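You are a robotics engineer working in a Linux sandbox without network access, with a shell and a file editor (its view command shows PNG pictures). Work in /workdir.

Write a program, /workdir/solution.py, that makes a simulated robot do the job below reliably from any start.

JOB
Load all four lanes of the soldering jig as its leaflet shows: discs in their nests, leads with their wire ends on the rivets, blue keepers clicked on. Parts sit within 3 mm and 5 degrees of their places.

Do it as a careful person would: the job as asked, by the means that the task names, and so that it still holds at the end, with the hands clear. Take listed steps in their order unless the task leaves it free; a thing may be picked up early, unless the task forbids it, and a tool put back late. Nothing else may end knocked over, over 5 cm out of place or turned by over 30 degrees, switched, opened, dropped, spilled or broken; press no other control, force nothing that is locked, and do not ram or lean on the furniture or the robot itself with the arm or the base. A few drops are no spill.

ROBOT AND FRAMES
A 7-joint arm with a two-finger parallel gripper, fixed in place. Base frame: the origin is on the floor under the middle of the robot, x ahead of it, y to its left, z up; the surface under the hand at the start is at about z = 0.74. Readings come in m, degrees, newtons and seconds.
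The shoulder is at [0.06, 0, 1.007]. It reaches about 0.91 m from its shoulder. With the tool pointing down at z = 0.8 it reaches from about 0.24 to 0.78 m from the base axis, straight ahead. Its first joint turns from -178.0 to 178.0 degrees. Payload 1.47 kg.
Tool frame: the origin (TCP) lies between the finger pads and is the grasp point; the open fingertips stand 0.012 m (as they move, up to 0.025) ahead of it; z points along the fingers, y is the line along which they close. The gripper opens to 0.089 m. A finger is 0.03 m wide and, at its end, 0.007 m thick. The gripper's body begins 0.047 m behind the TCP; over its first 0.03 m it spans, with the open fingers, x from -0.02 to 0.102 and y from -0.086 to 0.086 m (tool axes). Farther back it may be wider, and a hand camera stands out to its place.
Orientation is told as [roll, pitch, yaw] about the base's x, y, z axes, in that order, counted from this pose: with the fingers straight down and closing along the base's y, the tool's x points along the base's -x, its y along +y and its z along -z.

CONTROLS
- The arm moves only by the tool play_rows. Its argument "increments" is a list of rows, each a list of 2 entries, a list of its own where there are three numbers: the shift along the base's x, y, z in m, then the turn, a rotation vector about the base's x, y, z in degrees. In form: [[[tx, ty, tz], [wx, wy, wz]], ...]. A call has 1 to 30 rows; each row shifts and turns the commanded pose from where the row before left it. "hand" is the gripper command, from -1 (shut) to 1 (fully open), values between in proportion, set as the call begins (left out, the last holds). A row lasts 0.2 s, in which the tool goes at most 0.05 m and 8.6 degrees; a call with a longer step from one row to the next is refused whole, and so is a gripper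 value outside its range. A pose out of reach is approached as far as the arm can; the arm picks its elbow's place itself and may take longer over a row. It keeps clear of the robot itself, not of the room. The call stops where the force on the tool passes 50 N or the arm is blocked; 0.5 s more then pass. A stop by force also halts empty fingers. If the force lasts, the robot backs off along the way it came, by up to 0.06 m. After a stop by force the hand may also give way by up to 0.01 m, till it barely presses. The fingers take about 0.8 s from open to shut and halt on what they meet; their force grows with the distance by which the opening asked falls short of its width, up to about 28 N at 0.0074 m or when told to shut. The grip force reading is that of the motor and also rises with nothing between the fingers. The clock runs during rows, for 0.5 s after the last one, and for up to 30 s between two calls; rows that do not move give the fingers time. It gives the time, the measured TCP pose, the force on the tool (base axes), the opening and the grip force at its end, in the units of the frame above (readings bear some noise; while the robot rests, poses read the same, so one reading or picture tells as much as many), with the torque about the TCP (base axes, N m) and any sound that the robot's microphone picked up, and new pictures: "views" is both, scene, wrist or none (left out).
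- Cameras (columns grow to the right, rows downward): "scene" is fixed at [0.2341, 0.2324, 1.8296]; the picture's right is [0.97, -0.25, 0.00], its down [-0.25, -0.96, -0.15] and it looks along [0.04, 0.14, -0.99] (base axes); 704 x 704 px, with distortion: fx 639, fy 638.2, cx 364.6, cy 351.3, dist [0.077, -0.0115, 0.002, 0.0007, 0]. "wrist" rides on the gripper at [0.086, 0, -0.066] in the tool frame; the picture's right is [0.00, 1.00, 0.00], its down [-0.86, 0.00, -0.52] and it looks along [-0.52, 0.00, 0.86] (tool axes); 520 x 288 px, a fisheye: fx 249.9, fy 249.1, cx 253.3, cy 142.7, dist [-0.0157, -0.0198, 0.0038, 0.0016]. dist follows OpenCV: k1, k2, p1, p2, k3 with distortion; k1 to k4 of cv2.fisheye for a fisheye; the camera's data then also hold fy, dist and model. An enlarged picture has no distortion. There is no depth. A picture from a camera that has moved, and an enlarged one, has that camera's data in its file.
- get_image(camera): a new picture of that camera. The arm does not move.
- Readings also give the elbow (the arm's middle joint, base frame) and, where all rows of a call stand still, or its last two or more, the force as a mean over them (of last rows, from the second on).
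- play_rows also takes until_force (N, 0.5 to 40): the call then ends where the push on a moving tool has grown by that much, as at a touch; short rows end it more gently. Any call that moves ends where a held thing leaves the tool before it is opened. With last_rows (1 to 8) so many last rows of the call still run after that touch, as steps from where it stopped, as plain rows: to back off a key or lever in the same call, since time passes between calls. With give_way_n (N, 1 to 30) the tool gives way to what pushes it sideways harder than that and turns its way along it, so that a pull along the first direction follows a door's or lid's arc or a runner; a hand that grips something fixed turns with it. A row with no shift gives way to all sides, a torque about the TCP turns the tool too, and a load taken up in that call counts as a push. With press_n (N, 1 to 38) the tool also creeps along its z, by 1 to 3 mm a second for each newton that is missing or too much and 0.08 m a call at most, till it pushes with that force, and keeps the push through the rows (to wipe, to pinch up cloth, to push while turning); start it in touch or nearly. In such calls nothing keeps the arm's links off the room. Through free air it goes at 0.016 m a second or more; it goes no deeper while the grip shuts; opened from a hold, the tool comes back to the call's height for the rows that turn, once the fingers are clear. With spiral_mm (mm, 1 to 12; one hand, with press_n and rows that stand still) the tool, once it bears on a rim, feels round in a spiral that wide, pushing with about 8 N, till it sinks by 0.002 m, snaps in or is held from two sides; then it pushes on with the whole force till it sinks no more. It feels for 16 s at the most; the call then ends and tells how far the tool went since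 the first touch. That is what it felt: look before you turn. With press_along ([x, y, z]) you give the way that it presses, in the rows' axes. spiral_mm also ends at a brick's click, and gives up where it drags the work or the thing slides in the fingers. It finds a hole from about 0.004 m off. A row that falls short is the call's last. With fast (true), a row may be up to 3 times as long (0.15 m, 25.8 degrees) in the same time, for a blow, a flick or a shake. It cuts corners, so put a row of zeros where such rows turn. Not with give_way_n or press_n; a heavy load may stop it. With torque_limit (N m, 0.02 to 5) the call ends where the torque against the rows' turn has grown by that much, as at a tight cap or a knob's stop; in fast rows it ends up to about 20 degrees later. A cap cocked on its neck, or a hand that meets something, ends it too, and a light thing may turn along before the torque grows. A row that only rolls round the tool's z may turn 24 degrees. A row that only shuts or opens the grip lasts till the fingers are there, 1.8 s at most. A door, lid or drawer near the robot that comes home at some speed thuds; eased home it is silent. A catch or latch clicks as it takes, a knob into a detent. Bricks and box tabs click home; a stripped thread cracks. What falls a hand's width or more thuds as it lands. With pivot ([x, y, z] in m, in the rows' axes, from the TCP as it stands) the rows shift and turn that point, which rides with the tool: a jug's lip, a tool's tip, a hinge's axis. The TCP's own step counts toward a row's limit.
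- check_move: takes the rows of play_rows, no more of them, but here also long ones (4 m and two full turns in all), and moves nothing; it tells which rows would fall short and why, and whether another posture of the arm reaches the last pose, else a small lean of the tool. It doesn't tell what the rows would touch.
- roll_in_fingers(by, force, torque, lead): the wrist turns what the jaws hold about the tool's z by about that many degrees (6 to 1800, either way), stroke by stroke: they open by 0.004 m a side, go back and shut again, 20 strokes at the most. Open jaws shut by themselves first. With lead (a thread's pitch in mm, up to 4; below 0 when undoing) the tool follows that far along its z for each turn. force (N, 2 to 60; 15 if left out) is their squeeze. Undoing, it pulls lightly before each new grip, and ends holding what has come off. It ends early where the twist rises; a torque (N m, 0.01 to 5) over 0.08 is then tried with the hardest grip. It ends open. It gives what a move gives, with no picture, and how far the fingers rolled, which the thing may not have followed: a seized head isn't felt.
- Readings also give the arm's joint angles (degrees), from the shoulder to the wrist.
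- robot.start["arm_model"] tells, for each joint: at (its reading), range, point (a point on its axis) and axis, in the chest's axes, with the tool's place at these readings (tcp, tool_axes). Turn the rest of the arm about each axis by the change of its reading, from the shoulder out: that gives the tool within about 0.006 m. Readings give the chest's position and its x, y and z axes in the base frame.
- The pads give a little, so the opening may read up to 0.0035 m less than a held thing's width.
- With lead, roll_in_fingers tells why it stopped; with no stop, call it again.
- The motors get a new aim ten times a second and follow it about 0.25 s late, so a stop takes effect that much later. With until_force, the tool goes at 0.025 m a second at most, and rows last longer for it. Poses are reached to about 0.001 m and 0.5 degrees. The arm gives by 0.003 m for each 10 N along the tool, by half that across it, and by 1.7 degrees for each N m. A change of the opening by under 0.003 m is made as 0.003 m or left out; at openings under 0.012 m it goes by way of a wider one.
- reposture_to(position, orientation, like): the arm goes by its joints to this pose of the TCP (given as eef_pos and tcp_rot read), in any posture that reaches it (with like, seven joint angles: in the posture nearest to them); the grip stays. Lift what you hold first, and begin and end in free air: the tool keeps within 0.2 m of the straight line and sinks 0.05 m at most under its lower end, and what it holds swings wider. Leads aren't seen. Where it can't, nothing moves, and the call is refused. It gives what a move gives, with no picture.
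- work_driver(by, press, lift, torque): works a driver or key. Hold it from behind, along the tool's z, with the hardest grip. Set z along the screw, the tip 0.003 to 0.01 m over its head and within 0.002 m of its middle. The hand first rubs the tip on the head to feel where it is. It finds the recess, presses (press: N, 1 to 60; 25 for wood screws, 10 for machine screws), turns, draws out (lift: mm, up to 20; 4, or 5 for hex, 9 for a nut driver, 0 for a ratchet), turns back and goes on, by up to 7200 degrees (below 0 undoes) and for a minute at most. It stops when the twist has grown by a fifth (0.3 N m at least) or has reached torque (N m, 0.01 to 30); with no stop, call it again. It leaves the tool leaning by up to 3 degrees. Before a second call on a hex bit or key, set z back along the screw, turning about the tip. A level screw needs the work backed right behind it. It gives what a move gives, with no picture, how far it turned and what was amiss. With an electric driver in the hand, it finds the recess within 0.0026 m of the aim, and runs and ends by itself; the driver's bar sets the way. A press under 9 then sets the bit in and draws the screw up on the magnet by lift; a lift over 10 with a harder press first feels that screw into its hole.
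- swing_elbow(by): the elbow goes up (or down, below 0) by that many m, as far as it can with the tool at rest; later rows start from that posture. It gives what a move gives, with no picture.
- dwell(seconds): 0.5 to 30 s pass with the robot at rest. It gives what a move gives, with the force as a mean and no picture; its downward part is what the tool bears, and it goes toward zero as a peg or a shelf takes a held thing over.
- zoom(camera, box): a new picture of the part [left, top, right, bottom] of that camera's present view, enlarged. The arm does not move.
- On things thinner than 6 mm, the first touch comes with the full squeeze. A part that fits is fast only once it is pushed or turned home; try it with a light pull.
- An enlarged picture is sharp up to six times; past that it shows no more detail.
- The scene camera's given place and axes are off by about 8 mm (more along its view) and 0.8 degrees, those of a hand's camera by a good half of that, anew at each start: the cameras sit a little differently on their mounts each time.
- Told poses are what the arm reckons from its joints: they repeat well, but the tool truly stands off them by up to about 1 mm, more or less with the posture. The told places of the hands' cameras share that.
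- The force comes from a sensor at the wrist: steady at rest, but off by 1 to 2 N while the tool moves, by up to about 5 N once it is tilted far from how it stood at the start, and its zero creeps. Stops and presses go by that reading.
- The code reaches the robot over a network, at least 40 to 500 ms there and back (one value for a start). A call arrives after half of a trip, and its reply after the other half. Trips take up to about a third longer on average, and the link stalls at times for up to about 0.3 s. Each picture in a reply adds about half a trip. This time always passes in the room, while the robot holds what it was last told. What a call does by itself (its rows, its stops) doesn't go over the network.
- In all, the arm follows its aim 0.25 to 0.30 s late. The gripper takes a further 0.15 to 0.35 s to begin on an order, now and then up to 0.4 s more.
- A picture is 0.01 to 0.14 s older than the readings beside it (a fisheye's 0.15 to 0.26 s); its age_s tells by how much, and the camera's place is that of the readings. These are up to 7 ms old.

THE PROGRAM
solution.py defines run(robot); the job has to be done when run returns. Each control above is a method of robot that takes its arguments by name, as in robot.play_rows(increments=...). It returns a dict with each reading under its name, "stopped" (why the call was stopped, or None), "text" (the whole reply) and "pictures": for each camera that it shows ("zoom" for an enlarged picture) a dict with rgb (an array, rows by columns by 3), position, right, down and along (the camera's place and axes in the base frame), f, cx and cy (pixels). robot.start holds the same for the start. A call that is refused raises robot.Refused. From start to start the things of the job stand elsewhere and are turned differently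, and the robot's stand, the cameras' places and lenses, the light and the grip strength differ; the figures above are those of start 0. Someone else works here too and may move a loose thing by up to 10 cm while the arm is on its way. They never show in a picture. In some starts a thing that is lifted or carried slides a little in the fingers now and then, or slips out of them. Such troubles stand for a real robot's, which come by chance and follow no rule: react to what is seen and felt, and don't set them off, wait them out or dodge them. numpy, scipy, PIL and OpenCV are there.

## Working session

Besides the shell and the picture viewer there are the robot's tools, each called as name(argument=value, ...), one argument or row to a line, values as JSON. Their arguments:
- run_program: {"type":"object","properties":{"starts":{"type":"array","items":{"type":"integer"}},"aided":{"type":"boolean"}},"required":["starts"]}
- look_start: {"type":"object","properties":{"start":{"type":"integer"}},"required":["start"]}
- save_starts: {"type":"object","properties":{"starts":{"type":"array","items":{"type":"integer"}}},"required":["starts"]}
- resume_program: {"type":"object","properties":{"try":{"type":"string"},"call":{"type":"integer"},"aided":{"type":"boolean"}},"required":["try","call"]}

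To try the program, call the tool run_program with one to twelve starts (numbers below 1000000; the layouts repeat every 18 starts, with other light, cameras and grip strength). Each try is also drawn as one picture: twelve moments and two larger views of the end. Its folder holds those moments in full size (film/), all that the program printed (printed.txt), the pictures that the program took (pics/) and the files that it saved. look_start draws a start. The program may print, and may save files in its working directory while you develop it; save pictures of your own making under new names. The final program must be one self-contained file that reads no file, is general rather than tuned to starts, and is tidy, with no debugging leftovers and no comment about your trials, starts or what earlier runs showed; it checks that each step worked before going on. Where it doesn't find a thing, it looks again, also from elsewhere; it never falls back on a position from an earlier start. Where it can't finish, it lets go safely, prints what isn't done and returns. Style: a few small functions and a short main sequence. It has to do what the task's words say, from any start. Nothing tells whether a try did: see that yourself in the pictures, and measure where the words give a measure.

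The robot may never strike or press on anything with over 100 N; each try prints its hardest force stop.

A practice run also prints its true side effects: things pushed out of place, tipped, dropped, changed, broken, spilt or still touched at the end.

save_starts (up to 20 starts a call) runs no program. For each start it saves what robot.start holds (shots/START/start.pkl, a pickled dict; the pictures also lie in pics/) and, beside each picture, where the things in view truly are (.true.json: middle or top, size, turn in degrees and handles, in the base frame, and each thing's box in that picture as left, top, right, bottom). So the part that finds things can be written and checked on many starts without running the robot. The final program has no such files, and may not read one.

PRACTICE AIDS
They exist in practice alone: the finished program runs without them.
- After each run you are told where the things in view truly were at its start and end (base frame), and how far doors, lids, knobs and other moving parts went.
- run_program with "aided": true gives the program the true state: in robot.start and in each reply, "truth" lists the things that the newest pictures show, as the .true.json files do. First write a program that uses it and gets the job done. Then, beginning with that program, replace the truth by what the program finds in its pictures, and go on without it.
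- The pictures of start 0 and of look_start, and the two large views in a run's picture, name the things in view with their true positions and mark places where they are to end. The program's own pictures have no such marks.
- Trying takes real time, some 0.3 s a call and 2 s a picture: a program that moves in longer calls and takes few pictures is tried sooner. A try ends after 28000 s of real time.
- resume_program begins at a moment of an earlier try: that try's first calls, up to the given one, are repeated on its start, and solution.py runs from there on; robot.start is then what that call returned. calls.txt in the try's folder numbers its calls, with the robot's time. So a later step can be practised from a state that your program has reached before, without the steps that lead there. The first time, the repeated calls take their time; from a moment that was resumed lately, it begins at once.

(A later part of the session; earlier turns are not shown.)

View /workdir/dev/a.png

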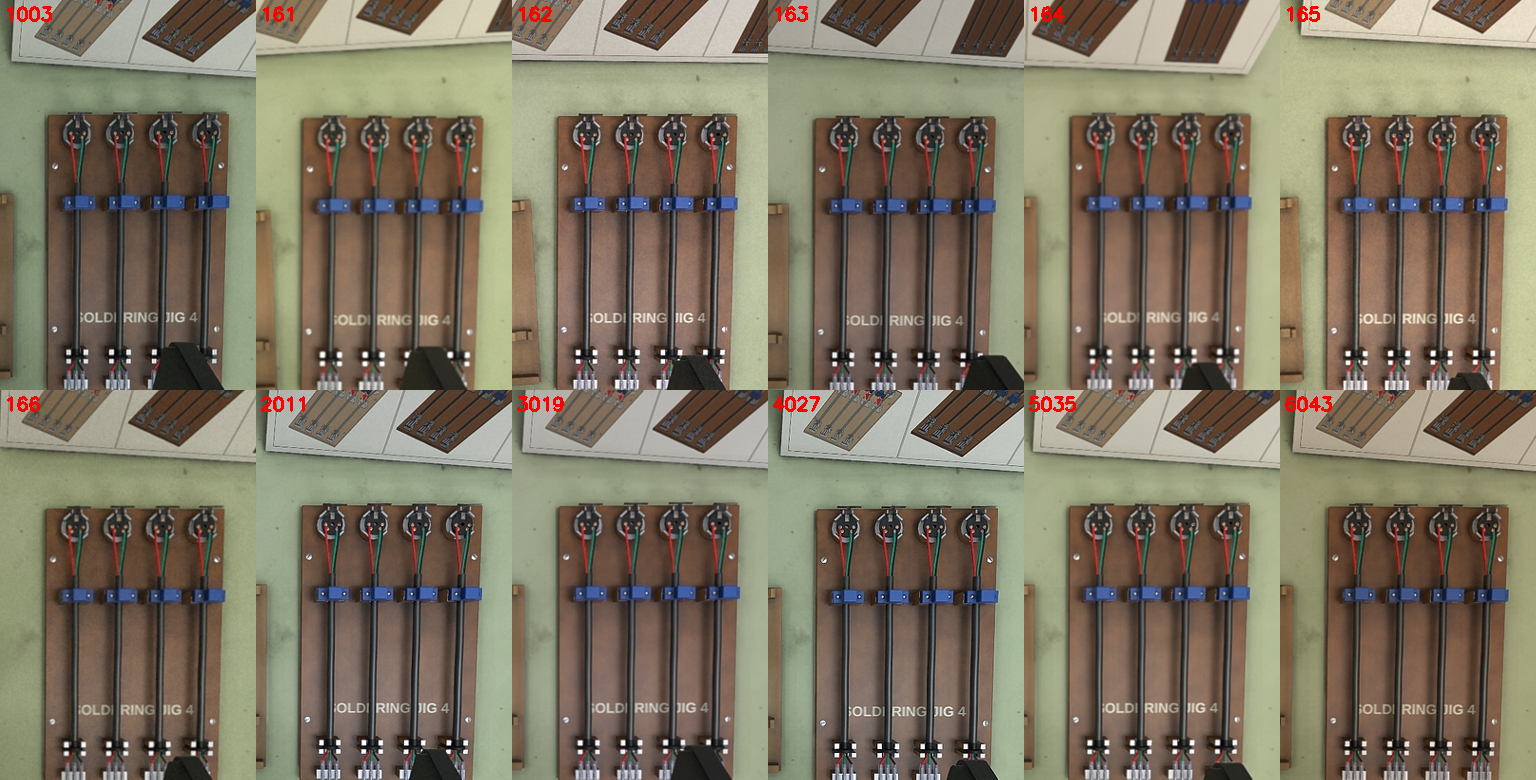

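```bash
cd /workdir; ls; ls src dev; wc -l src/*.py; cat src/[1-8]_*.py | head -400
```

```text
__pycache__
dev
pics
runs
shots
solution.py
src
start0
dev:
M4.npy
a.png
b.png
ba1.py
base.py
bench0.pkl
bench1.pkl
bench10.pkl
bench11.pkl
bench12.pkl
bench13.pkl
bench14.pkl
bench15.pkl
bench16.pkl
bench17.pkl
bench2.pkl
bench3.pkl
bench4.pkl
bench5.pkl
bench6.pkl
bench7.pkl
bench8.pkl
bench9.pkl
build.sh
cache.py
cal.pkl
calls.py
calls2.py
ctx.sh
drops.py
drops2.py
drops3.py
e1.py
e2.py
e3.py
ends.py
final_truth.py
geo.py
geo2.py
grip_view.py
holds.py
hook.py
j2.py
joints.py
k1.py
k2.py
layouts.pkl
leadcases.pkl
lib.py
log.sh
lowers.py
m0.png
m1.png
m2.png
m3.png
m4.png
mont.py
mv.sh
p1.py
p2.py
p3.py
p4.py
q1.py
q10.py
q2.py
q3
q3.py
q4.py
q5.py
q6.py
q7.py
q8.py
q9.py
r1.py
r10.py
r11.py
r12.py
r13.py
r14.py
r2.py
r3.py
r4.py
r5.py
r6.py
r7.py
r8.py
r9.py
ref_disc.png
ref_keeper.png
ref_lead.png
refs_disc.pkl
refs_keeper.pkl
refs_lead.pkl
reloc.py
s1.py
s2.py
s3.py
s4.py
s5.py
s6.py
s7.py
save_bench.py
scatter.py
sheet.py
showshots.py
src_016
src_018
src_019
src_020
src_023
src_026
src_028
src_031
src_032
src_old
stats.py
stats2.py
sub.py
t0.py
t1.py
t10.py
t11.py
t12.py
t13.py
t14.py
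t15.py
t16.py
t17.py
t18.py
t19.py
t2.py
t20.py
t3.pkl
t3.py
t4.py
t5.pkl
t5.py
t6.py
t7.py
t8.py
t9.py
t_cal.py
t_post.py
tile.py
trace.py
v0.py
v1.py
v2.py
v3.py
v4.py
v4b.py
v5.py
v6.py
v7.py
vis.py

src:
1_geometry.py
2_things.py
3_vision.py
4_arm.py
5_kinds.py
6_bench.py
7_plan.py
8_main.py
  176 src/1_geometry.py
   90 src/2_things.py
  261 src/3_vision.py
  193 src/4_arm.py
  182 src/5_kinds.py
  268 src/6_bench.py
  259 src/7_plan.py
  232 src/8_main.py
 1661 total
"""Load the four lanes of the soldering jig: first the discs, then the leads, then the keepers.

Lengths are in millimetres, angles in degrees, and poses are 4x4 matrices in the base frame.
Everything is found with the wrist camera by fitting solid models of the things to its pictures.
"""
from contextlib import suppress
from dataclasses import dataclass
from functools import cached_property, lru_cache
from itertools import accumulate, islice, product

import cv2
import numpy as np
from numpy.linalg import inv, norm
from scipy.optimize import least_squares
from scipy.spatial import ConvexHull
from scipy.spatial.transform import Rotation

RANDOM = np.random.default_rng(0)


class Trouble(Exception):
    """A step did not work out."""


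# ---------------------------------------------------------------- geometry

def frame(axes, origin):
    pose = np.zeros(np.shape(axes)[:-2] + (4, 4))
    pose[..., :3, :3], pose[..., :3, 3], pose[..., 3, 3] = axes, origin, 1
    return pose


def shift(x=0.0, y=0.0, z=0.0):
    return frame(np.eye(3), (x, y, z))


def screw(turn_vector, origin=(0, 0, 0)):
    return frame(Rotation.from_rotvec(turn_vector, degrees=True).as_matrix(), origin)


def turn(axis, angle):
    return screw(np.eye(3)["xyz".index(axis)] * angle)


def turn_vector(pose):
    return Rotation.from_matrix(pose[:3, :3]).as_rotvec(degrees=True)


def between(start, end, share):
    change = inv(start) @ end
    return start @ screw(share * turn_vector(change), share * change[:3, 3])


def apart(one, other):
    """The distance and the angle between two poses."""
    return norm((one - other)[:3, 3]), norm(turn_vector(inv(one) @ other))


def place(pose, points):
    """The points carried by a pose, or by each of a stack of poses."""
    moved = np.asarray(points) @ np.swapaxes(pose[..., :3, :3], -1, -2)
    return moved + (pose[:3, 3] if pose.ndim == 2 else pose[..., None, :3, 3])


def unit(vectors):
    return vectors / np.maximum(norm(vectors, axis=-1, keepdims=True), 1e-9)


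def bearing(vector):
    return np.degrees(np.arctan2(vector[1], vector[0]))


def tilt(direction):
    return np.degrees(np.arctan2(norm(direction[:2]), direction[2]))


def level(pose, point=(0, 0, 0)):
    """An upright frame at a point of the pose, turned as the pose is when seen from above."""
    heading = bearing(pose[:3, 0]) if abs(pose[2, 0]) < 0.7 else bearing(pose[:3, 1]) - 90
    return shift(*place(pose, point)) @ turn("z", heading)


def upright_turn(direction):
    """The shortest turn that brings a direction to the vertical."""
    return unit(np.cross(direction, (0, 0, 1)) + (1e-9, 0, 0)) * tilt(direction)


def spread_out(reach, step):
    """Evenly spaced values from -reach to reach, the small ones first."""
    return sorted(np.arange(-(reach // step), reach // step + 1) * step, key=abs)


def box(xs, ys, zs):
    return np.array(list(product(xs, ys, zs)), float)


def drum(x, y, rings, sides=20):
    """An upright solid of revolution through (radius, height) rings."""
    angles = np.arange(sides) * 2 * np.pi / sides
    return np.array([(x + r * np.cos(a), y + r * np.sin(a), z) for r, z in rings for a in angles])


def rod(start, end, radius, sides=8):
    along = np.subtract(end, start)
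    across = unit(np.cross((0, 0, 1), along))
    pose = frame(np.c_[across, np.cross(unit(along), across), unit(along)], start)
    return place(pose, drum(0, 0, [(radius, 0), (radius, norm(along))], sides))


def mirrored(*solids):
    return [points * (1, side, 1) for points in solids for side in (1, -1)]


class Shape:
    """A union of convex solids, given as (tint, list of point sets) groups."""

    def __init__(self, *groups, grain=2.0):
        self.grain = grain
        self.hulls = [ConvexHull(points) for _, solids in groups for points in solids]
        self.tints = np.array([tint for tint, solids in groups for _ in solids], np.float32)
        self.corners = np.vstack([hull.points for hull in self.hulls])
        self.extremes = np.insert(self.corners[ConvexHull(self.corners).vertices], 3, 1, axis=1).T
        self.middle = (self.corners.min(0) + self.corners.max(0)) / 2
        self.centres = np.array([(hull.min_bound + hull.max_bound) / 2 for hull in self.hulls])
        self.radii = np.array([norm(hull.max_bound - hull.min_bound) / 2 for hull in self.hulls])
        planes = [np.unique(hull.equations.round(5), axis=0) for hull in self.hulls]
        self.planes = np.array([np.resize(p, (max(map(len, planes)), 4)) for p in planes])
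        edges = [(k, hull.points[np.delete(hull.simplices[a], i)], hull.equations[[a, b], :3])
                 for k, hull in enumerate(self.hulls) for (a, i), b in np.ndenumerate(hull.neighbors)
                 if a < b and hull.equations[a, :3] @ hull.equations[b, :3] < 0.9999]
        self.owners, self.ends, self.faces = map(np.array, zip(*edges))
        self.sharp = (self.faces[:, 0] * self.faces[:, 1]).sum(1) < 0.8

    @cached_property
    def cloud(self):
        """Points all over the surface, about one grain apart."""
        patches = []
        for a, b, c in np.vstack([hull.points[hull.simplices] for hull in self.hulls]):
            u, v = np.meshgrid(*(np.linspace(0, 1, int(1.5 * norm(p - a) / self.grain) + 2) for p in (b, c)))
            patches.append((a + u[..., None] * (b - a) + v[..., None] * (c - a))[u + v <= 1])
        points = np.vstack(patches)
        _, first = np.unique(np.round(points / self.grain) @ (1e8, 1e4, 1), return_index=True)
        return np.vstack([self.corners, points[first]])

    def hides(self, points, eye, owners=None):
        """Which of the points are out of the eye's sight, the solids they lie on aside."""
        rays, offsets = unit(eye - points), self.centres - eye
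        near = (offsets ** 2).sum(1) - (rays @ offsets.T) ** 2 < self.radii ** 2
        if owners is not None:
            near[np.arange(len(points)), owners] = False
        which, solid = np.nonzero(near)
        planes = self.planes[solid]
        height = np.einsum("pfc,pc->pf", planes[..., :3], points[which]) + planes[..., 3] + 0.05
        climb = np.einsum("pfc,pc->pf", planes[..., :3], rays[which])
        crossing = -height / np.where(abs(climb) < 1e-9, 1e-9, climb)
        enter = np.where(climb <= -1e-9, crossing, 0).max(1, initial=0)
        leave = np.where(climb > -1e-9, crossing, np.inf).min(1, initial=np.inf)
        blocked = enter < np.minimum(leave, norm(eye - points[which], axis=1))
        return np.isin(np.arange(len(points)), which[blocked])

    def outline(self, eye, spacing):
        """Points on the edges that face the eye, `spacing` radians apart: (points, outward, owners, on rim)."""
        facing = np.einsum("efc,ec->ef", self.faces, eye - self.ends[:, 0]) > 0
        rim = facing[:, 0] != facing[:, 1]
        edges = np.flatnonzero(rim | facing.all(1) & self.sharp)
        across = np.cross(unit(self.ends[edges, 0] - eye), unit(self.ends[edges, 1] - eye))
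        lengths = norm(across, axis=1)
        marks = np.arange(spacing / 2, lengths.sum(), spacing)
        index = np.searchsorted(lengths.cumsum(), marks)
        share = ((lengths.cumsum()[index] - marks) / lengths[index])[:, None]
        edges, across = edges[index], unit(across[index])
        points = self.ends[edges, 0] * share + self.ends[edges, 1] * (1 - share)
        outward = across * np.where((across * self.faces[edges].sum(1)).sum(1) < 0, -1, 1)[:, None]
        return points, outward, self.owners[edges], rim[edges]


# ---------------------------------------------------------------- the things

# A tint tells how a solid stands out from what is around it: in log brightness, redness, blueness, or just anyhow.
PLAIN, BLACK, BLUE, RED = (0, 0, 0, 0), (-2, 0, 0.5, 0), (0, -0.7, 1.4, 0), (0, 2, 0, 0)
BROWN, COPPER, STEEL, GREY = (0, 3, 0, 0), (2, 2, 0, 0), (0, -1.5, 3, 0), (-1.5, -1.2, 1.4, 0)
GREEN, SHINY, SLEEVE = (-1, -1, 0, 0), (0, 0, 1.5, 2.5), (0, 0, 3, 0)

LANES = (78, 26, -26, -78)
PLATE_TOP = 10
KNOB_TOP = 20.8
RED_WIRE = ((210, 1.8, 0), (238, 5.2, 0), (256, 7.5, 0), (266.3, 8, 0)), ((0, 2.7, 0), (-8, 2.7, 0), (-17.8, 8.55, 0))


def notch(xs, inner, outer, floor, top, bevel=(2.5, 3.55)):
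    """Two bevelled cheeks and the floor between them."""
    cheek = np.vstack([box(xs, (inner, outer), (8, top - bevel[1])), box(xs, (inner + bevel[0], outer), (top,))])
    return mirrored(cheek) + [box(xs, (-inner, inner), (8, floor))]


def jig_shape():
    """Origin on the table under the middle of the saddles, x towards the nests."""
    guide = np.vstack([box((13.2, 16.9), (-5, 5), (22, 26.4)), box((14.8, 16.9), (-5, 5), (28,))])
    lane = [drum(85, 0, [(17, 10), (17, 22)]), box((-227, -215), (-15, 15), (10, 26.5)),
            *(place(shift(85) @ turn("z", angle), guide) for angle in (42, -42, 138, -138)),
            *notch((98.6, 102.8), 2.85, 6.25, 22, 34.8, (1.7, 2.35)), *notch((-7, 7), 5.05, 18, 25.5, 35),
            *notch((-182.2, -176), 5.4, 13, 25.4, 34), *notch((-192.8, -187.7), 5.4, 13, 25.4, 34),
            *mirrored(drum(0, 12.5, [(2, 35), (2, 43.9), (1, 45)], 12))]
    return Shape((BROWN, [box((-234.5, 112.6), (-111.8, 111.8), (0.2, PLATE_TOP - 0.2))]),
                 (STEEL, [points + (0, y, 0) for y in LANES for points in lane]))


def rest_shape():
    """Origin on the table under the middle, x along the leads; it has room for its ribs either way round."""
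    ribs = [box(xs, (-82, 82), (8, 28)) for xs in ((48, 58), (102, 115), (-48, -58), (-102, -115))]
    return Shape((BROWN, [box((-117.5, 117.5), (-85, 85), (0, 8))]), (PLAIN, ribs))


def disc_shape():
    """Origin in the middle of the underside, x towards the T."""
    stem = shift(13.6, 0, 6.4) @ turn("y", 20.4)
    return Shape((BLACK, [drum(0, 0, [(9.3, 0), (12.8, 4), (12.8, 6)])]),
                 (COPPER, mirrored(*(drum(x, y, [(1.85, 6), (1.85, 6.6)], 8) for x, y in ((-0.8, 8), (-5.7, 5.6))),
                                   drum(-0.7, 5.85, [(2.3, -0.1), (2.3, 0)], 8))),
                 ((1, 0, 0, 0), [box((5.7, 13.6), (-2.35, 2.35), (6, 6.76))]),
                 (SHINY, [place(stem, box((-0.38, 0.38), (-2.35, 2.35), (0, 12.2))),
                          place(stem, box((-0.38, 0.38), (-14, 14), (12.2, 15.5)))]))


def lead_shape():
    """Origin in the grommet, x towards the wire ends, the red wire at +y."""
    def wire(*points):
        return [rod(a, b, 1.35) for a, b in zip(points, points[1:])]

    red = wire(*RED_WIRE[0]) + wire(*RED_WIRE[1])
    green = wire((210, 0.4, 1.6), (238, -2.9, 0), (261.4, -5.8, 0)) + wire((0, 0, 0), (-17.8, 0, 0))
    grommet = place(turn("y", 90), drum(0, 0, [(8.9, -2.25), (10.1, -0.9), (10.1, 0.9), (8.9, 2.25)]))
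    return Shape((GREY, [rod((10, 0, 0), (210.4, 0, 0), 4.5, 16), rod((0, 0, 0), (10, 0, 0), 4.9, 16)]),
                 (BLACK, [grommet]), (RED, red), (GREEN, green + [points * (1, -1, 1) for points in red]),
                 (SLEEVE, [rod((-17.8, y, 0), (-44.9, y, 0), 3.2, 12) for y in (-8.55, 0, 8.55)]))


def keeper_shape():
    """Origin in the middle of the underside, z towards the knob, the holes along y."""
    bar, knob = box((-6.9, 6.9), (-17.9, 17.9), (0.1, 8.9)), box((-6.75, 6.75), (-7.8, 7.8), (8.9, KNOB_TOP))
    return Shape((BLUE, [bar, knob]), (PLAIN, mirrored(drum(0, 12.5, [(2.4, 0), (2.4, 9)], 12))))


def fingertip(opening):
    """How far the fingertips stand ahead of the TCP."""
    return np.sqrt(55 ** 2 - (opening / 2 - 9) ** 2) - 30


@lru_cache(maxsize=None)
def fingers(opening):
    half, tip = opening / 2, fingertip(opening)
    links = np.vstack([box((-15, 15), (half + 2, half + 17), (tip - 37,)),
                       box((-18, 18), (5, 56 + 0.35 * opening), (-50,))])
    return Shape((PLAIN, mirrored(box((-15, 15), (half, half + 7), (tip - 40, tip)), links,
                                  box((-7.5, 7.5), (half + 7, half + 13), (tip - 40, tip - 12)))), grain=4)


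# The gripper's body, the box on its back, the camera and the wrist, all a little oversize.
HAND = Shape((PLAIN, [box((-39, 39), (-56, 56), (-150, -45)), box((-60, -33), (-30, 30), (-132, -84)),
                      box((39, 115), (-25, 25), (-115, -53)), drum(0, 0, [(52, -150), (52, -300)], 12)]), grain=10)
JIG, REST = jig_shape(), rest_shape()
COLUMN = Shape((PLAIN, [drum(0, 0, [(95, 0), (95, 350)])]), grain=3)
# The leaflet is a tent, here with room to spare; its origin is the middle of its front foot, x away from the reader.
LEAFLET = Shape((PLAIN, [np.vstack([box((-2, 200), (-222, 222), (0,)), box((84, 110), (-222, 222), (280,))])]), grain=3)


# ---------------------------------------------------------------- fitting models to pictures

def camera_pose(picture):
    axes = Rotation.from_matrix(np.c_[picture["right"], picture["down"], picture["along"]]).as_matrix()
    return frame(axes, 1000 * np.array(picture["position"]))


def sample(image, pixels):
    return cv2.remap(image, pixels.astype(np.float32), None, cv2.INTER_LINEAR, borderMode=cv2.BORDER_REPLICATE)


class View:
    """An enlarged wrist picture, with the pose of its camera and the (shape, pose) pairs that stand in the way."""

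    def __init__(self, picture, tool, mount, opening):
        self.tool, self.camera = tool, tool @ mount
        self.focal, self.centre = picture["f"], np.array([picture["cx"], picture["cy"]])
        self.covers = [(fingers(round(opening)), tool)]
        rgb = cv2.GaussianBlur(picture["rgb"].astype(np.float32), (0, 0), 1.0)
        red, green, blue = cv2.split(np.log(rgb + 6))
        self.colour = cv2.merge([(red + green + blue) / 3, red - green, blue - green])
        self.tone = np.sqrt(rgb / 255)

    @property
    def eye(self):
        return self.camera[:3, 3]

    def project(self, points):
        local = (points - self.eye) @ self.camera[:3, :3]
        return local[..., :2] / np.maximum(local[..., 2:], 1) * self.focal + self.centre

    def shows(self, points, covers=()):
        pixels = self.project(points)
        shown = ((pixels > 3) & (pixels < len(self.tone) - 4)).all(1)
        for shape, pose in (*self.covers, *covers):
            shown[shown] = ~shape.hides(place(inv(pose), points[shown]), place(inv(pose), self.eye))
        return shown

    def outline(self, shape, pose, count):
        """Roughly `count` points on those of the shape's edges that are in sight: (points, outward, tints)."""
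        eye = place(inv(pose), self.eye)
        span = min(norm(np.ptp(shape.corners, axis=0)) / norm(eye - shape.middle), len(self.tone) / self.focal)
        points, outward, owners, rim = shape.outline(eye, 8 * span / count)
        keep = self.shows(place(pose, points))
        keep[keep] = ~shape.hides(points[keep], eye, owners[keep])
        return place(pose, points[keep]), outward[keep] @ pose[:3, :3].T, (shape.tints[owners] * rim[:, None])[keep]

    def contrast(self, shape, poses):
        """How well the colours step across the outline at each of its points, for each of a stack of like poses."""
        points, outward, tints = self.outline(shape, poses[0], 200)
        points, outward, tints = (values[tints.any(1)] for values in (points, outward, tints))
        if len(points) == 0:
            return np.zeros((len(poses), 0))
        step = self.project(points + outward) - self.project(points)
        step += 1.2 * unit(step)
        pixels = self.project(place(poses @ inv(poses[0]), points))
        change = sample(self.colour, pixels - 0.5 * step) - sample(self.colour, pixels + step)
        return np.clip(np.einsum("npc,pc->np", np.dstack([change, norm(change, axis=2)]), tints), -0.5, 1)

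    def edges(self, points, outward, reach):
        """For each point the way out to the likeliest edge within `reach`, its strength, and pixels per mm."""
        pixels = self.project(points)
        step = self.project(points + outward) - pixels
        scale = norm(step, axis=1)
        width = int(np.clip(reach * np.median(scale), 2, 25))
        offsets = np.arange(-width - 2, width + 3)
        profile = sample(self.tone, pixels[:, None] + offsets[:, None] * unit(step)[:, None])
        slope = norm(profile[:, 2:] - profile[:, :-2], axis=2)
        trio, offsets = np.stack([slope[:, :-2], slope[:, 1:-1], slope[:, 2:]]), offsets[2:-2]
        merit = (trio.argmax(0) == 1) * np.sqrt(trio[1]) * np.exp(-1.5 * (offsets / width) ** 2)
        before, peak, after = trio[:, np.arange(len(points)), merit.argmax(1)]
        fraction = np.clip(0.5 * (before - after) / np.minimum(before - 2 * peak + after, -1e-6), -0.5, 0.5)
        strength = np.clip((peak - 0.02) / 0.06, 0, 1) * merit.any(1)
        return (offsets[merit.argmax(1)] + fraction) / scale, strength, scale


def likeness(shape, views, pose):
    """How much the views look like the shape at this pose: about 0 for not at all, up to 1."""
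    steps = np.concatenate([view.contrast(shape, pose[None])[0] for view in views])
    return steps.sum() / max(len(steps), 20)


def support(shape, views, pose):
    """How much of the shape's outline lies right on edges in the views."""
    outlines = [(view, *view.outline(shape, pose, 600)[:2]) for view in views]
    edges = [view.edges(points, outward, 0.7) for view, points, outward in outlines if len(points) > 10]
    return sum(np.mean(strength * np.exp(-(misses / 0.3) ** 2)) for misses, strength, _ in edges)


def search(shape, views, spot, posture, doubt, count, floor):
    """Try the shape in a posture at frames around an upright one; gives the best score, its frame and the posture.

    `doubt` tells how far off the frame may be: three turns and three shifts; what rises or sinks does so along
    the first view's line of sight.
    """
    sight = place(inv(spot), views[0].eye)
    trials = RANDOM.normal(size=(count, 6)) * doubt
    trials[0] = 0
    bottoms = ((spot @ screw(trials[:, :3]) @ posture)[:, 2] @ shape.extremes).min(1)
    trials[:, 5] = np.maximum(trials[:, 5], floor - bottoms)
    trials[:, 2:5] += np.c_[-trials[:, 1] * sight[1], trials[:, 5:] * sight[:2]] / sight[2]
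    spots = spot @ screw(trials[:, :3], trials[:, 3:])
    scores = sum(view.contrast(shape, spots @ posture).sum(1) for view in views)
    return scores.max(), spots[scores.argmax()], posture


def refine(shape, views, guess, doubt, reaches=(2.5, 2, 1.5, 1, 0.7, 0.7)):
    """Pull the shape's edges onto those in the views; `doubt` holds three turns and three shifts, as in `level`."""
    origin = level(guess, shape.middle)
    change, pose, prior = np.zeros(6), guess, np.diag(1 / (np.square(doubt) + 1e-8))
    for reach in reaches:
        found = []
        for view in views:
            points, outward, _ = view.outline(shape, pose, 600)
            if len(points) > 10:
                lever, normal = place(inv(origin), points), outward @ origin[:3, :3]
                found.append((np.c_[np.radians(np.cross(lever, normal)), normal], *view.edges(points, outward, reach)))
        if not found:
            break
        slopes, misses, strength, scale = map(np.concatenate, zip(*found))
        step = np.zeros(6)
        for _ in range(5):
            left = (misses - slopes @ step) / np.maximum(reach / 3, 0.6 / scale)
            weights = strength / (1 + left ** 2) ** 1.5 * np.minimum(scale, 5) ** 2 * 200 / len(misses)
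            step = np.linalg.solve(slopes.T * weights @ slopes + prior, slopes.T * weights @ misses - prior @ change)
        change += step
        pose = origin @ screw(change[:3], change[3:]) @ inv(origin) @ guess
    return pose


def fit(shape, views, spot, doubt, postures=(np.eye(4),), floor=0):
    """The pose above a floor that explains the views best, out of the postures around an upright frame."""
    best = [(0, spot, posture) for posture in postures]
    for spread, kept in ((1, 8), (0.7, 4), (0.4, 2), (0.2, 1)):
```

```bash
cd /workdir; cat src/[1-8]_*.py | sed -n 400,830p
```

```text
    for spread, kept in ((1, 8), (0.7, 4), (0.4, 2), (0.2, 1)):
        count, reach = max(2000 // len(best), 150), spread * np.array(doubt)
        found = [search(shape, views, near, posture, reach, count, floor) for _, near, posture in best]
        best = sorted(found, key=lambda entry: -entry[0])[:max(kept, kept * len(postures) // 160)]
    return refine(shape, views, best[0][1] @ best[0][2], doubt)


# ---------------------------------------------------------------- the table from above

def commonest(colours):
    """The mean brightness of the colours, with their most frequent redness and blueness."""
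    counts, reds, blues = np.histogram2d(*colours[:, 1:].T, bins=100, range=[(-1, 1), (-1, 1)])
    row, column = np.unravel_index(cv2.GaussianBlur(counts, (0, 0), 1).argmax(), counts.shape)
    return np.float32([colours[:, 0].sum() / max(len(colours), 1), reds[row] + 0.01, blues[column] + 0.01])


def expanse(table):
    """The convex area that the broad patches of bare table span."""
    broad = cv2.morphologyEx(np.uint8(table), cv2.MORPH_OPEN, np.ones((15, 15)))
    _, patches, sizes, _ = cv2.connectedComponentsWithStats(broad)
    broad *= sizes[patches, cv2.CC_STAT_AREA] > 1500
    if broad.any():
        cv2.fillConvexPoly(broad, cv2.convexHull(cv2.findNonZero(broad)), 1)
    return broad > 0


class Chart:
    """The table top from above, as layers of brightness and of kinds of colour."""
    CELL, SIZE = 2, 560

    def __init__(self, views, origin, covers=()):
        self.origin, self.shares = origin, []
        steps = (np.arange(self.SIZE) - self.SIZE // 2) * self.CELL
        self.points = place(origin, np.dstack([*np.meshgrid(steps, steps), np.zeros((self.SIZE, self.SIZE))]))
        colour, seen = np.zeros((self.SIZE, self.SIZE, 3), np.float32), np.zeros((self.SIZE, self.SIZE), bool)
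        for view in views:
            shown = np.uint8(view.shows(self.points.reshape(-1, 3), covers)).reshape(seen.shape)
            fresh = (cv2.erode(shown, np.ones((11, 11))) > 0) & ~seen
            colour[fresh] = sample(view.colour, view.project(self.points))[fresh]
            seen |= fresh
            self.shares.append((view.eye, fresh))
        central = seen & (norm(self.points - origin[:3, 3], axis=2) < 260)
        light, red, blue = cv2.split(colour - commonest(colour[central]))
        table = seen & (abs(red) < 0.055) & (abs(blue) < 0.09) & (light > -0.3)
        self.top = seen & expanse(table)
        plain = cv2.morphologyEx(light + (2 * red - blue) / 3, cv2.MORPH_OPEN, np.ones((5, 5)))  # reds without glints
        layers = dict(light=light, plain=plain, table=table, other=~table, red=np.clip(red - 0.3, 0, 0.5),
                      brown=(red > 0.2) & (blue > -0.6), grey=(blue > 0.09) & (abs(red - 0.03) < 0.17),
                      blue=(blue > 0.45) & (blue + red > 0.1) & (red < 0))
        self.layers = {name: np.float32(layer * self.top) for name, layer in layers.items()}

    def cells(self, points):
        return np.int32(np.round(place(inv(self.origin), points)[..., :2] / self.CELL) + self.SIZE // 2)

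    def erase(self, shape, pose, names=("other", "red", "brown", "grey", "blue")):
        """Blank out what a thing covers."""
        for eye, share in self.shares:
            kept = np.ones(share.shape, np.uint8)
            for rays in (place(pose, hull.points) - eye for hull in shape.hulls):
                outline = cv2.convexHull(self.cells(eye + rays * (self.origin[2, 3] - eye[2]) / rays[:, 2:]))
                cv2.polylines(cv2.fillConvexPoly(kept, outline, 0), [outline], True, 0, 3)
            for name in names:
                self.layers[name] *= kept | ~share

    def find(self, template, step, count=1, length=0):
        """The best places of a template, which scores above 0 by the layers' means over rectangles."""
        middle, size = (self.SIZE // 2,) * 2, (self.SIZE,) * 2
        best, angles = np.zeros(size, np.float32), np.zeros(size)
        for angle in range(0, 360, step):
            warp = cv2.getRotationMatrix2D(middle, angle, 1)
            turned = lru_cache(lambda name: cv2.warpAffine(self.layers[name], warp, size))

            def mean(name, x, y, long, wide):
                blurred = cv2.blur(turned(name), (long // self.CELL | 1, wide // self.CELL | 1))
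                return np.roll(blurred, (-round(y / self.CELL), -round(x / self.CELL)), (0, 1))

            score = cv2.warpAffine(template(mean), warp, size, flags=cv2.INTER_LINEAR | cv2.WARP_INVERSE_MAP)
            angles[score > best] = angle
            best = np.maximum(best, score)
        found = []
        while len(found) < count and best.max() > 0:
            cell = np.unravel_index(best.argmax(), size)
            found.append(frame(self.origin[:3, :3], self.points[cell]) @ turn("z", angles[cell]))
            ends = self.cells(place(found[-1], [(-length, 0, 0), (length, 0, 0)]))
            cv2.line(best, *ends.tolist(), 0, (20 if length else 40) // self.CELL)
        return found


def plate_score(mean, x, long, wide):
    """A brown rectangle with no brown just outside it."""
    outside = sum(mean("brown", x + side * (long + 10) / 2, 0, 8, wide)
                  + mean("brown", x, side * (wide + 10) / 2, long, 8) for side in (1, -1))
    return mean("brown", x, 0, long, wide) - outside / 8


def jig_score(mean):
    steel = mean("grey", 87, 0, 24, 180) + mean("grey", 0, 0, 12, 190) + mean("grey", -221, 0, 10, 180)
    return plate_score(mean, -61, 347, 224) + steel / 3 - 0.85


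def rest_score(mean):
    return plate_score(mean, 0, 235, 170) - 0.45


def leaflet_score(mean):
    ends = mean("table", 0, 235, 20, 30) + mean("table", 0, -235, 20, 30)
    return np.minimum(mean("grey", 7, 0, 10, 420), mean("table", -9, 0, 10, 420) + 0.2) + ends / 6 - 0.9


def lead_score(mean):
    """A grey line with the sleeves at one end and the red wire at the other, about the middle of the sheath."""
    line = mean("grey", 0, 0, 200, 4) - np.maximum(mean("grey", 0, 12, 200, 4), mean("grey", 0, -12, 200, 4))
    ends = mean("grey", -138, 0, 24, 20) - mean("grey", 140, 0, 40, 20) + 4 * mean("red", 140, 0, 40, 20)
    return np.minimum(line, 0.4 - 2 * mean("light", 0, 0, 200, 4)) + np.minimum(ends, 1) / 4 - 0.5


def disc_score(mean):
    """A grey spot that is darker than what is around it, or any spot with bare table around it."""
    around = [(19, 0), (-19, 0), (0, 19), (0, -19)]
    darker = np.median([mean("plain", x, y, 6, 6) for x, y in around], axis=0) - mean("plain", 0, 0, 18, 18)
    apart = mean("other", 0, 0, 18, 18) - np.median([mean("other", x, y, 6, 6) for x, y in around], axis=0)
    return np.maximum(np.minimum(darker, 2 * mean("grey", 0, 0, 18, 18)) - 0.2, 2 * apart - 1.2)


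def keeper_score(mean):
    return mean("blue", 0, 0, 18, 18) - 0.5 * mean("blue", 0, 0, 60, 60) - 0.35


# ---------------------------------------------------------------- the arm

DOWN = turn("x", 180)  # the tool pointing down, its camera towards +x
FULL_OPENING = 89


class Chain:
    """The arm's joints."""

    def __init__(self, start):
        model = start["arm_model"]
        chest = frame(np.transpose(start["chest axes"]), 1000 * np.array(start["chest position"]))
        self.zero, self.limits = np.array(model["at"]), np.array(model["range"], float)
        self.limits[[3, 4, 6]] = (42, 176), (-90, 90), (-165, 165)
        self.points = place(chest, 1000 * np.array(model["point"]))
        self.axes = unit(model["axis"] @ chest[:3, :3].T)
        axes = Rotation.from_matrix(np.transpose(model["tool_axes"])).as_matrix()
        self.tool = chest @ frame(axes, 1000 * np.array(model["tcp"]))
        self.foot = shift(*self.points[0, :2])

    def forward(self, joints):
        """The tool's pose, and how it shifts and turns with each degree of each joint."""
        spins = Rotation.from_rotvec(self.axes * (joints - self.zero)[:, None], degrees=True).as_matrix()
        links = np.array(list(accumulate((frame(s, p - s @ p) for s, p in zip(spins, self.points)), np.matmul)))
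        tool, axes = links[-1] @ self.tool, np.einsum("jab,jb->ja", links[:, :3, :3], self.axes)
        levers = tool[:3, 3] - place(links, self.points[:, None])[:, 0]
        return tool, np.c_[np.radians(np.cross(axes, levers)), axes].T

    def solve(self, pose, joints=None, slack=0):
        """Joint angles for a pose, if there are any: near the given ones, or else comfortable with the elbow up."""
        limits = self.limits + (slack, -slack)
        azimuth, *_, twist = self.polar(pose)
        weights, free = np.repeat([1, 5], 3), joints is not None
        forearm = place(pose, (0, 0, -300)) - self.points[1]
        if not free and forearm[2] < 50 and norm(forearm[:2]) < 260:
            return None
        joints = joints if free else np.array([azimuth, 15, 0, 85, 0, 60, -twist])
        for _ in range(25):
            tool, slopes = self.forward(joints)
            miss = weights * np.r_[(pose - tool)[:3, 3], turn_vector(pose @ inv(tool))]
            if norm(miss) < 0.5:
                return joints if free or abs(joints[2]) < 30 - slack else None
            slopes = weights[:, None] * slopes * (joints[:, None] != limits).all(1)
            step = slopes.T @ np.linalg.solve(slopes @ slopes.T + 0.02 * np.eye(6), miss)
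            joints = joints + step * min(1, 25 / abs(step).max())
            joints = joints if free else np.clip(joints, *limits.T)
        return None

    def sweep(self, first, last):
        """The tool's poses as the joints go evenly from the first angles to the last."""
        return [self.forward(joints)[0] for joints in np.linspace(first, last, int(norm(last - first) / 7) + 2)[1:]]

    def polar(self, pose):
        """A pose as azimuth, radius, height, two angles of lean, and twist about the tool's axis."""
        position = pose[:3, 3] - self.foot[:3, 3]
        turned = turn("z", -bearing(position)) @ pose @ DOWN
        lean = -upright_turn(turned[:3, 2])
        twist = bearing((screw(-lean) @ turned)[:3, 0])
        return np.array([bearing(position), norm(position[:2]), position[2], *lean[:2], twist])

    def unpolar(self, values):
        azimuth, radius, height, *lean, twist = values
        return self.foot @ turn("z", azimuth) @ screw((*lean, 0), (radius, 0, height)) @ turn("z", twist) @ DOWN


class Arm:
    """The robot with its gripper and wrist camera; `load` is the part in the fingers, and `hold` its pose there."""

    def __init__(self, robot):
        self.robot, self.reading, self.chain = robot, robot.start, Chain(robot.start)
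        self.aim, self.load, self.hold = self.pose, None, None
        self.lens = robot.start["pictures"]["wrist"]
        self.mount = self.told_mount = inv(self.pose) @ camera_pose(self.lens)

    @property
    def pose(self):
        axes = Rotation.from_euler("xyz", self.reading["tcp_rot"], degrees=True).as_matrix()
        return frame(axes, 1000 * np.array(self.reading["eef_pos"])) @ turn("y", 180)

    @property
    def opening(self):
        return 1000 * self.reading["width"]

    def arrived(self, aim, reading, feeling=False):
        """Take in the reply to a move; tells whether the tool got to its aim. Only a move that feels may be stopped."""
        self.reading = reading
        there = not reading["stopped"] and max(apart(aim, self.pose)) < 3.5
        self.aim = between(aim, self.pose, 0.5) if there else self.pose
        if self.load and self.opening < 5:
            lost, self.load = self.load, None
            raise Trouble(f"the {lost.kind.name} slipped out of the fingers")
        if reading["stopped"] and not feeling:
            raise Trouble(f"the arm was stopped ({reading['stopped']})")
        return there

    def follow(self, poses, step=45, **options):
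        """Go straight from pose to pose, `step` at most in a row; a repeated pose is a short rest."""
        way = []
        for start, end in zip([self.aim, *poses], poses):
            count = int(max(np.divide(apart(start, end), (step, 8)))) + 1
            way += [between(start, end, (k + 1) / count) for k in range(count)]
        feeling = "until_force" in options or "press_n" in options
        for stretch in (way[first:first + 30] for first in range(0, len(way), 30)):
            rows = [[((end - start)[:3, 3] / 1000).tolist(), turn_vector(end @ inv(start)).tolist()]
                    for start, end in zip([self.aim, *stretch], stretch)]
            if not self.arrived(stretch[-1], self.robot.play_rows(increments=rows, **options), feeling):
                return False
        return True

    def go(self, poses, step=45):
        if not self.follow(poses, step):
            raise Trouble("the arm fell short of its aim")

    def wait(self, count=1, **options):
        self.follow([self.aim] * count, **options)

    def grip(self, opening):
        self.wait(hand=float(np.clip(2 * opening / FULL_OPENING - 1, -1, 1)))

    def reposture(self, pose):
        """Go by the joints to a pose, in a comfortable posture; tells whether the tool got there."""
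        angles = Rotation.from_matrix((pose @ turn("y", 180))[:3, :3]).as_euler("xyz", degrees=True)
        try:
            reading = self.robot.reposture_to(position=(pose[:3, 3] / 1000).tolist(), orientation=angles.tolist(),
                                              like=self.chain.solve(pose).tolist())
        except self.robot.Refused:
            return False
        return self.arrived(pose, reading)

    def facing(self, target, axes, distance, below=0):
        """The pose with these axes in which the camera sees the target so far away, so many degrees below its axis."""
        sight = place(self.mount @ turn("x", -below), (0, 0, distance))
        return shift(*target) @ axes @ shift(*-sight)

    def zoom(self, left, top, side):
        picture = self.robot.zoom(camera="wrist", box=[left, top, left + side, top + side])["pictures"]["zoom"]
        return View(picture, camera_pose(picture) @ inv(self.told_mount), self.mount, self.opening)

    def look(self, points):
        """An enlarged picture that takes in the points, as far as the camera can."""
        local, size = place(inv(self.pose @ self.mount), points), np.array(self.lens["rgb"].shape[1::-1])
        angles = np.arctan2(norm(local[:, :2], axis=1), local[:, 2])[:, None]
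        pixels = np.clip(self.lens["f"] * angles * unit(local[:, :2]) + (self.lens["cx"], self.lens["cy"]), 0, size)
        side = int(np.clip(np.ptp(pixels, axis=0).max(), 90, size[1]))
        corner = np.clip((pixels.min(0) + pixels.max(0) - side) / 2, 0, size - side)
        return self.zoom(*corner.astype(int).tolist(), side)

    def body(self):
        """Points all over the hand and what it holds, in the tool's frame."""
        held = [place(self.hold, self.load.kind.shape.cloud[::4])] if self.load else []
        return np.vstack([HAND.cloud, fingers(round(self.opening)).cloud, *held])

    def route(self, goal, terrain, gently=False):
        """A free way up, across and down to the goal, as legs of poses: a low one, or else one drawn in or higher."""
        links, body, ends = self.chain, self.body(), (self.aim, goal)

        def altitude(pose):
            return place(pose, body)[:, 2].min() - terrain.table

        def raised(pose, height):
            return shift(z=max(height - altitude(pose), 0)) @ pose

        if links.solve(goal) is None:
            return None
        for height, radius in product((64, 85, 115, 150, 210, 320), (2000, 560, 490, 420)):
            polars = [links.polar(raised(pose, height)) for pose in ends]
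            high = [raised(end, min(height, 100) if polar[1] > radius else height) for end, polar in zip(ends, polars)]
            corners = [links.unpolar([a, radius, *rest]) for a, r, *rest in polars if r > radius] + high[1:]
            joints = [links.solve(high[0], np.array(self.reading["joint angles"])), *map(links.solve, corners)]
            if all(angles is not None for angles in joints):
                legs = [links.sweep(a, b)[:-1] + [corner] for a, b, corner in zip(joints, joints[1:], corners)]
                legs = [[raised(pose, 64) for pose in leg] for leg in legs] if gently else legs
                if all(altitude(pose) > 54 and terrain.gap(place(pose, body)) > 2 for leg in legs for pose in leg):
                    return [high[:1], *legs]
        return None

    def travel(self, goal, terrain, gently=False):
        """Go to the goal by the joints, which keeps the posture comfortable, or gently by rows where they get there."""
        legs = self.route(goal, terrain, gently)
        if not legs:
            raise Trouble("there is no free way for the arm")
        if gently:
            if not self.follow(legs[0] + sum(legs, []) + legs[-1][-1:] + [goal] * 3):
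                self.travel(goal, terrain)
            return
        if max(apart(self.aim, legs[0][0])) > 1:
            self.follow(legs[0])
        for leg in legs[1:]:
            if not self.reposture(leg[-1]):
                self.go(leg)
        self.go([goal] * 3)


# ---------------------------------------------------------------- the kinds of part

FIT_FOR_LANES = 2.1  # dearer grasps serve only to move a part aside
ROLL = 24  # how far an upturned lead is rolled to bring it back over


@dataclass(eq=False)
class Grasp:
    pose: np.ndarray  # of the tool, in the part's frame
    width: float
    cost: float


@dataclass(eq=False)
class Kind:
    name: str
    shape: Shape
    template: tuple  # the arguments with which the chart finds it
    heart: tuple  # the point that the template marks
    focus: tuple  # the point to look at from close by
    clear: float  # a likeness that other things do not reach
    usual: tuple  # how far its pose may be off the template's, and the ways it usually lies
    tumbled: list  # more such pairs, for after a fall
    slide: tuple  # how far it may have slid in the fingers
    steady: tuple  # how far it may seem to be off in the fingers if it has not slid
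    stances: list  # the ways it can be set down, the best first
    tipping: float  # let go at this tilt off a stance, it falls into that stance
    seats: list  # its poses in a lane
    tolerance: tuple  # how far off its seat it may seem to be, along its three axes
    askew: tuple  # how far it may seem to be turned there, about its three axes
    leeway: tuple  # from where to where its seat is felt for, along and across the lane
    catch: float  # from how far off the seat takes it in
    grasps: list


@dataclass(eq=False)
class Part:
    kind: Kind
    pose: np.ndarray
    lane: float = None  # set once it is known to sit there
    tries: int = 0

    @property
    def points(self):
        return place(self.pose, self.kind.shape.cloud)

    def matches(self, other):
        return self.kind is other.kind and norm(place(self.pose - other.pose, self.kind.heart)) < 12


def grasps(pinch, width, depths, leans=(0,), rolls=(0,), offset=0, cost=0, sides=(0, 180)):
    """Grasps that close along the pinch's y axis and lean towards its x axis, with the camera on either side.

    The fingertips reach past the pinch by one of the depths; the first of each choice is the best.
    """
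    return [Grasp(pinch @ turn("y", -lean) @ turn("x", roll) @ DOWN @ shift(-offset, 0, depth - fingertip(width))
                  @ turn("z", side), width,
                  cost + min(abs(lean - leans[0]) / 20 + abs(roll) / 5, 3) + side / 150 + (depths[0] - depth) / 4)
            for depth, lean, roll, side in product(depths, leans, rolls, sides)]


def all_round(shape, pinch, width, depths, step, offsets):
    """Grasps from any side of the pinch's y axis, in which the fingers meet no wider piece of the part."""
    def shuts(grasp):
        x, y, z = place(inv(grasp.pose), shape.cloud).T
        return not ((abs(x) < 16) & (abs(y) > width / 2 + 0.6) & (z < fingertip(width) + 1)).any()

    return [grasp for lean, offset in product(range(0, 360, step), offsets)
            for grasp in grasps(pinch, width, depths, [lean], offset=offset, cost=3 + abs(offset) / 20) if shuts(grasp)]


def turns(axis, step, stop=360):
    return [turn(axis, angle) for angle in range(0, stop, step)]


def any_way_up(stances):
    """Searches for a small part that has fallen: a wide one in its stances, and one in all the postures there are."""
    ups = [turn("z", 137.5 * k)[:3, 0] * np.sqrt(1 - z * z) + (0, 0, z) for k, z in enumerate(np.linspace(1, -1, 40))]
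    return [((2, 2, 7, 5, 5, 8), [heading @ stance for heading, stance in product(turns("z", 20), stances)]),
            ((9, 9, 9, 2, 2, 6), [heading @ screw(upright_turn(up)) for heading, up in product(turns("z", 30), ups)])]


def disc_kind():
    shape, bar, rim = disc_shape(), shift(18.4, 0, 19.3), shift(z=5)
    holds = all_round(shape, rim, 25.6, [3, 2], 8, spread_out(12, 4))
    holds += all_round(shape, bar, 28, [2.5], 15, (0, 11, -11))
    for heading in turns("z", 20, 180)[1:]:
        holds += all_round(shape, rim @ heading, 25.6, [2.5], 20, (0, 11, -11))
    for offset, cost in ((-3, 0), (9, 2.2)):
        holds += grasps(bar, 28, [4.5], [27 + lean for lean in spread_out(180, 13)], spread_out(22, 11), offset, cost)
    stances = [np.eye(4), turn("y", -154.6)]
    return Kind("disc", shape, template=(disc_score, 45, 16), heart=(0, 0, 4), focus=(6, 0, 8), clear=0.5,
                usual=((2, 2, 7, 2.5, 2.5, 8), turns("z", 20)), tumbled=any_way_up(stances),
                slide=(2, 4, 1, 1.5, 0.7, 1.5), steady=(0, 0, 1, 1, 1, 1),
                stances=stances, tipping=72, seats=[shift(85, 0, 22)],
                tolerance=(2.2, 2.2, 2.2), askew=(4, 4, 4), leeway=((-3.2, -2.5), (1.8, 2.5)), catch=1.5, grasps=holds)


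def lead_kind():
    holds = grasps(shift(-24), 23.5, [4.5, 3], [0], spread_out(28, 14), cost=2.5)
    for x in (80, 65, 95, 50, 110, 125, 35, 140, 160, 25, 195):
        cost = abs(x - 78) / 40
        holds += grasps(shift(x), 9.2, [4.5, 3], [0], spread_out(180, 14), cost=cost)
        for end, roll in product((0, 180), spread_out(180, 14)):
            pinch = shift(x) @ turn("x", roll) @ turn("z", end)
            holds += grasps(pinch, 9.2, [3.5, 2], [15, 28], offset=-11, cost=cost + 1.5 + min(abs(roll) / 5, 3))
    for end in (0, 180):
        holds += grasps(shift(-24) @ turn("z", end), 23.5, [3.5, 2], [15, 28], spread_out(14, 14), -11, 4)
    tumbles = [end @ turn("y", dip) @ roll for end, dip, roll in product(turns("z", 180), (-7, 0, 7), turns("x", 30))]
    return Kind("lead", lead_shape(), template=(lead_score, 2, 7, 200), heart=(105, 0, 0), focus=(40, 0, 0), clear=0.36,
```

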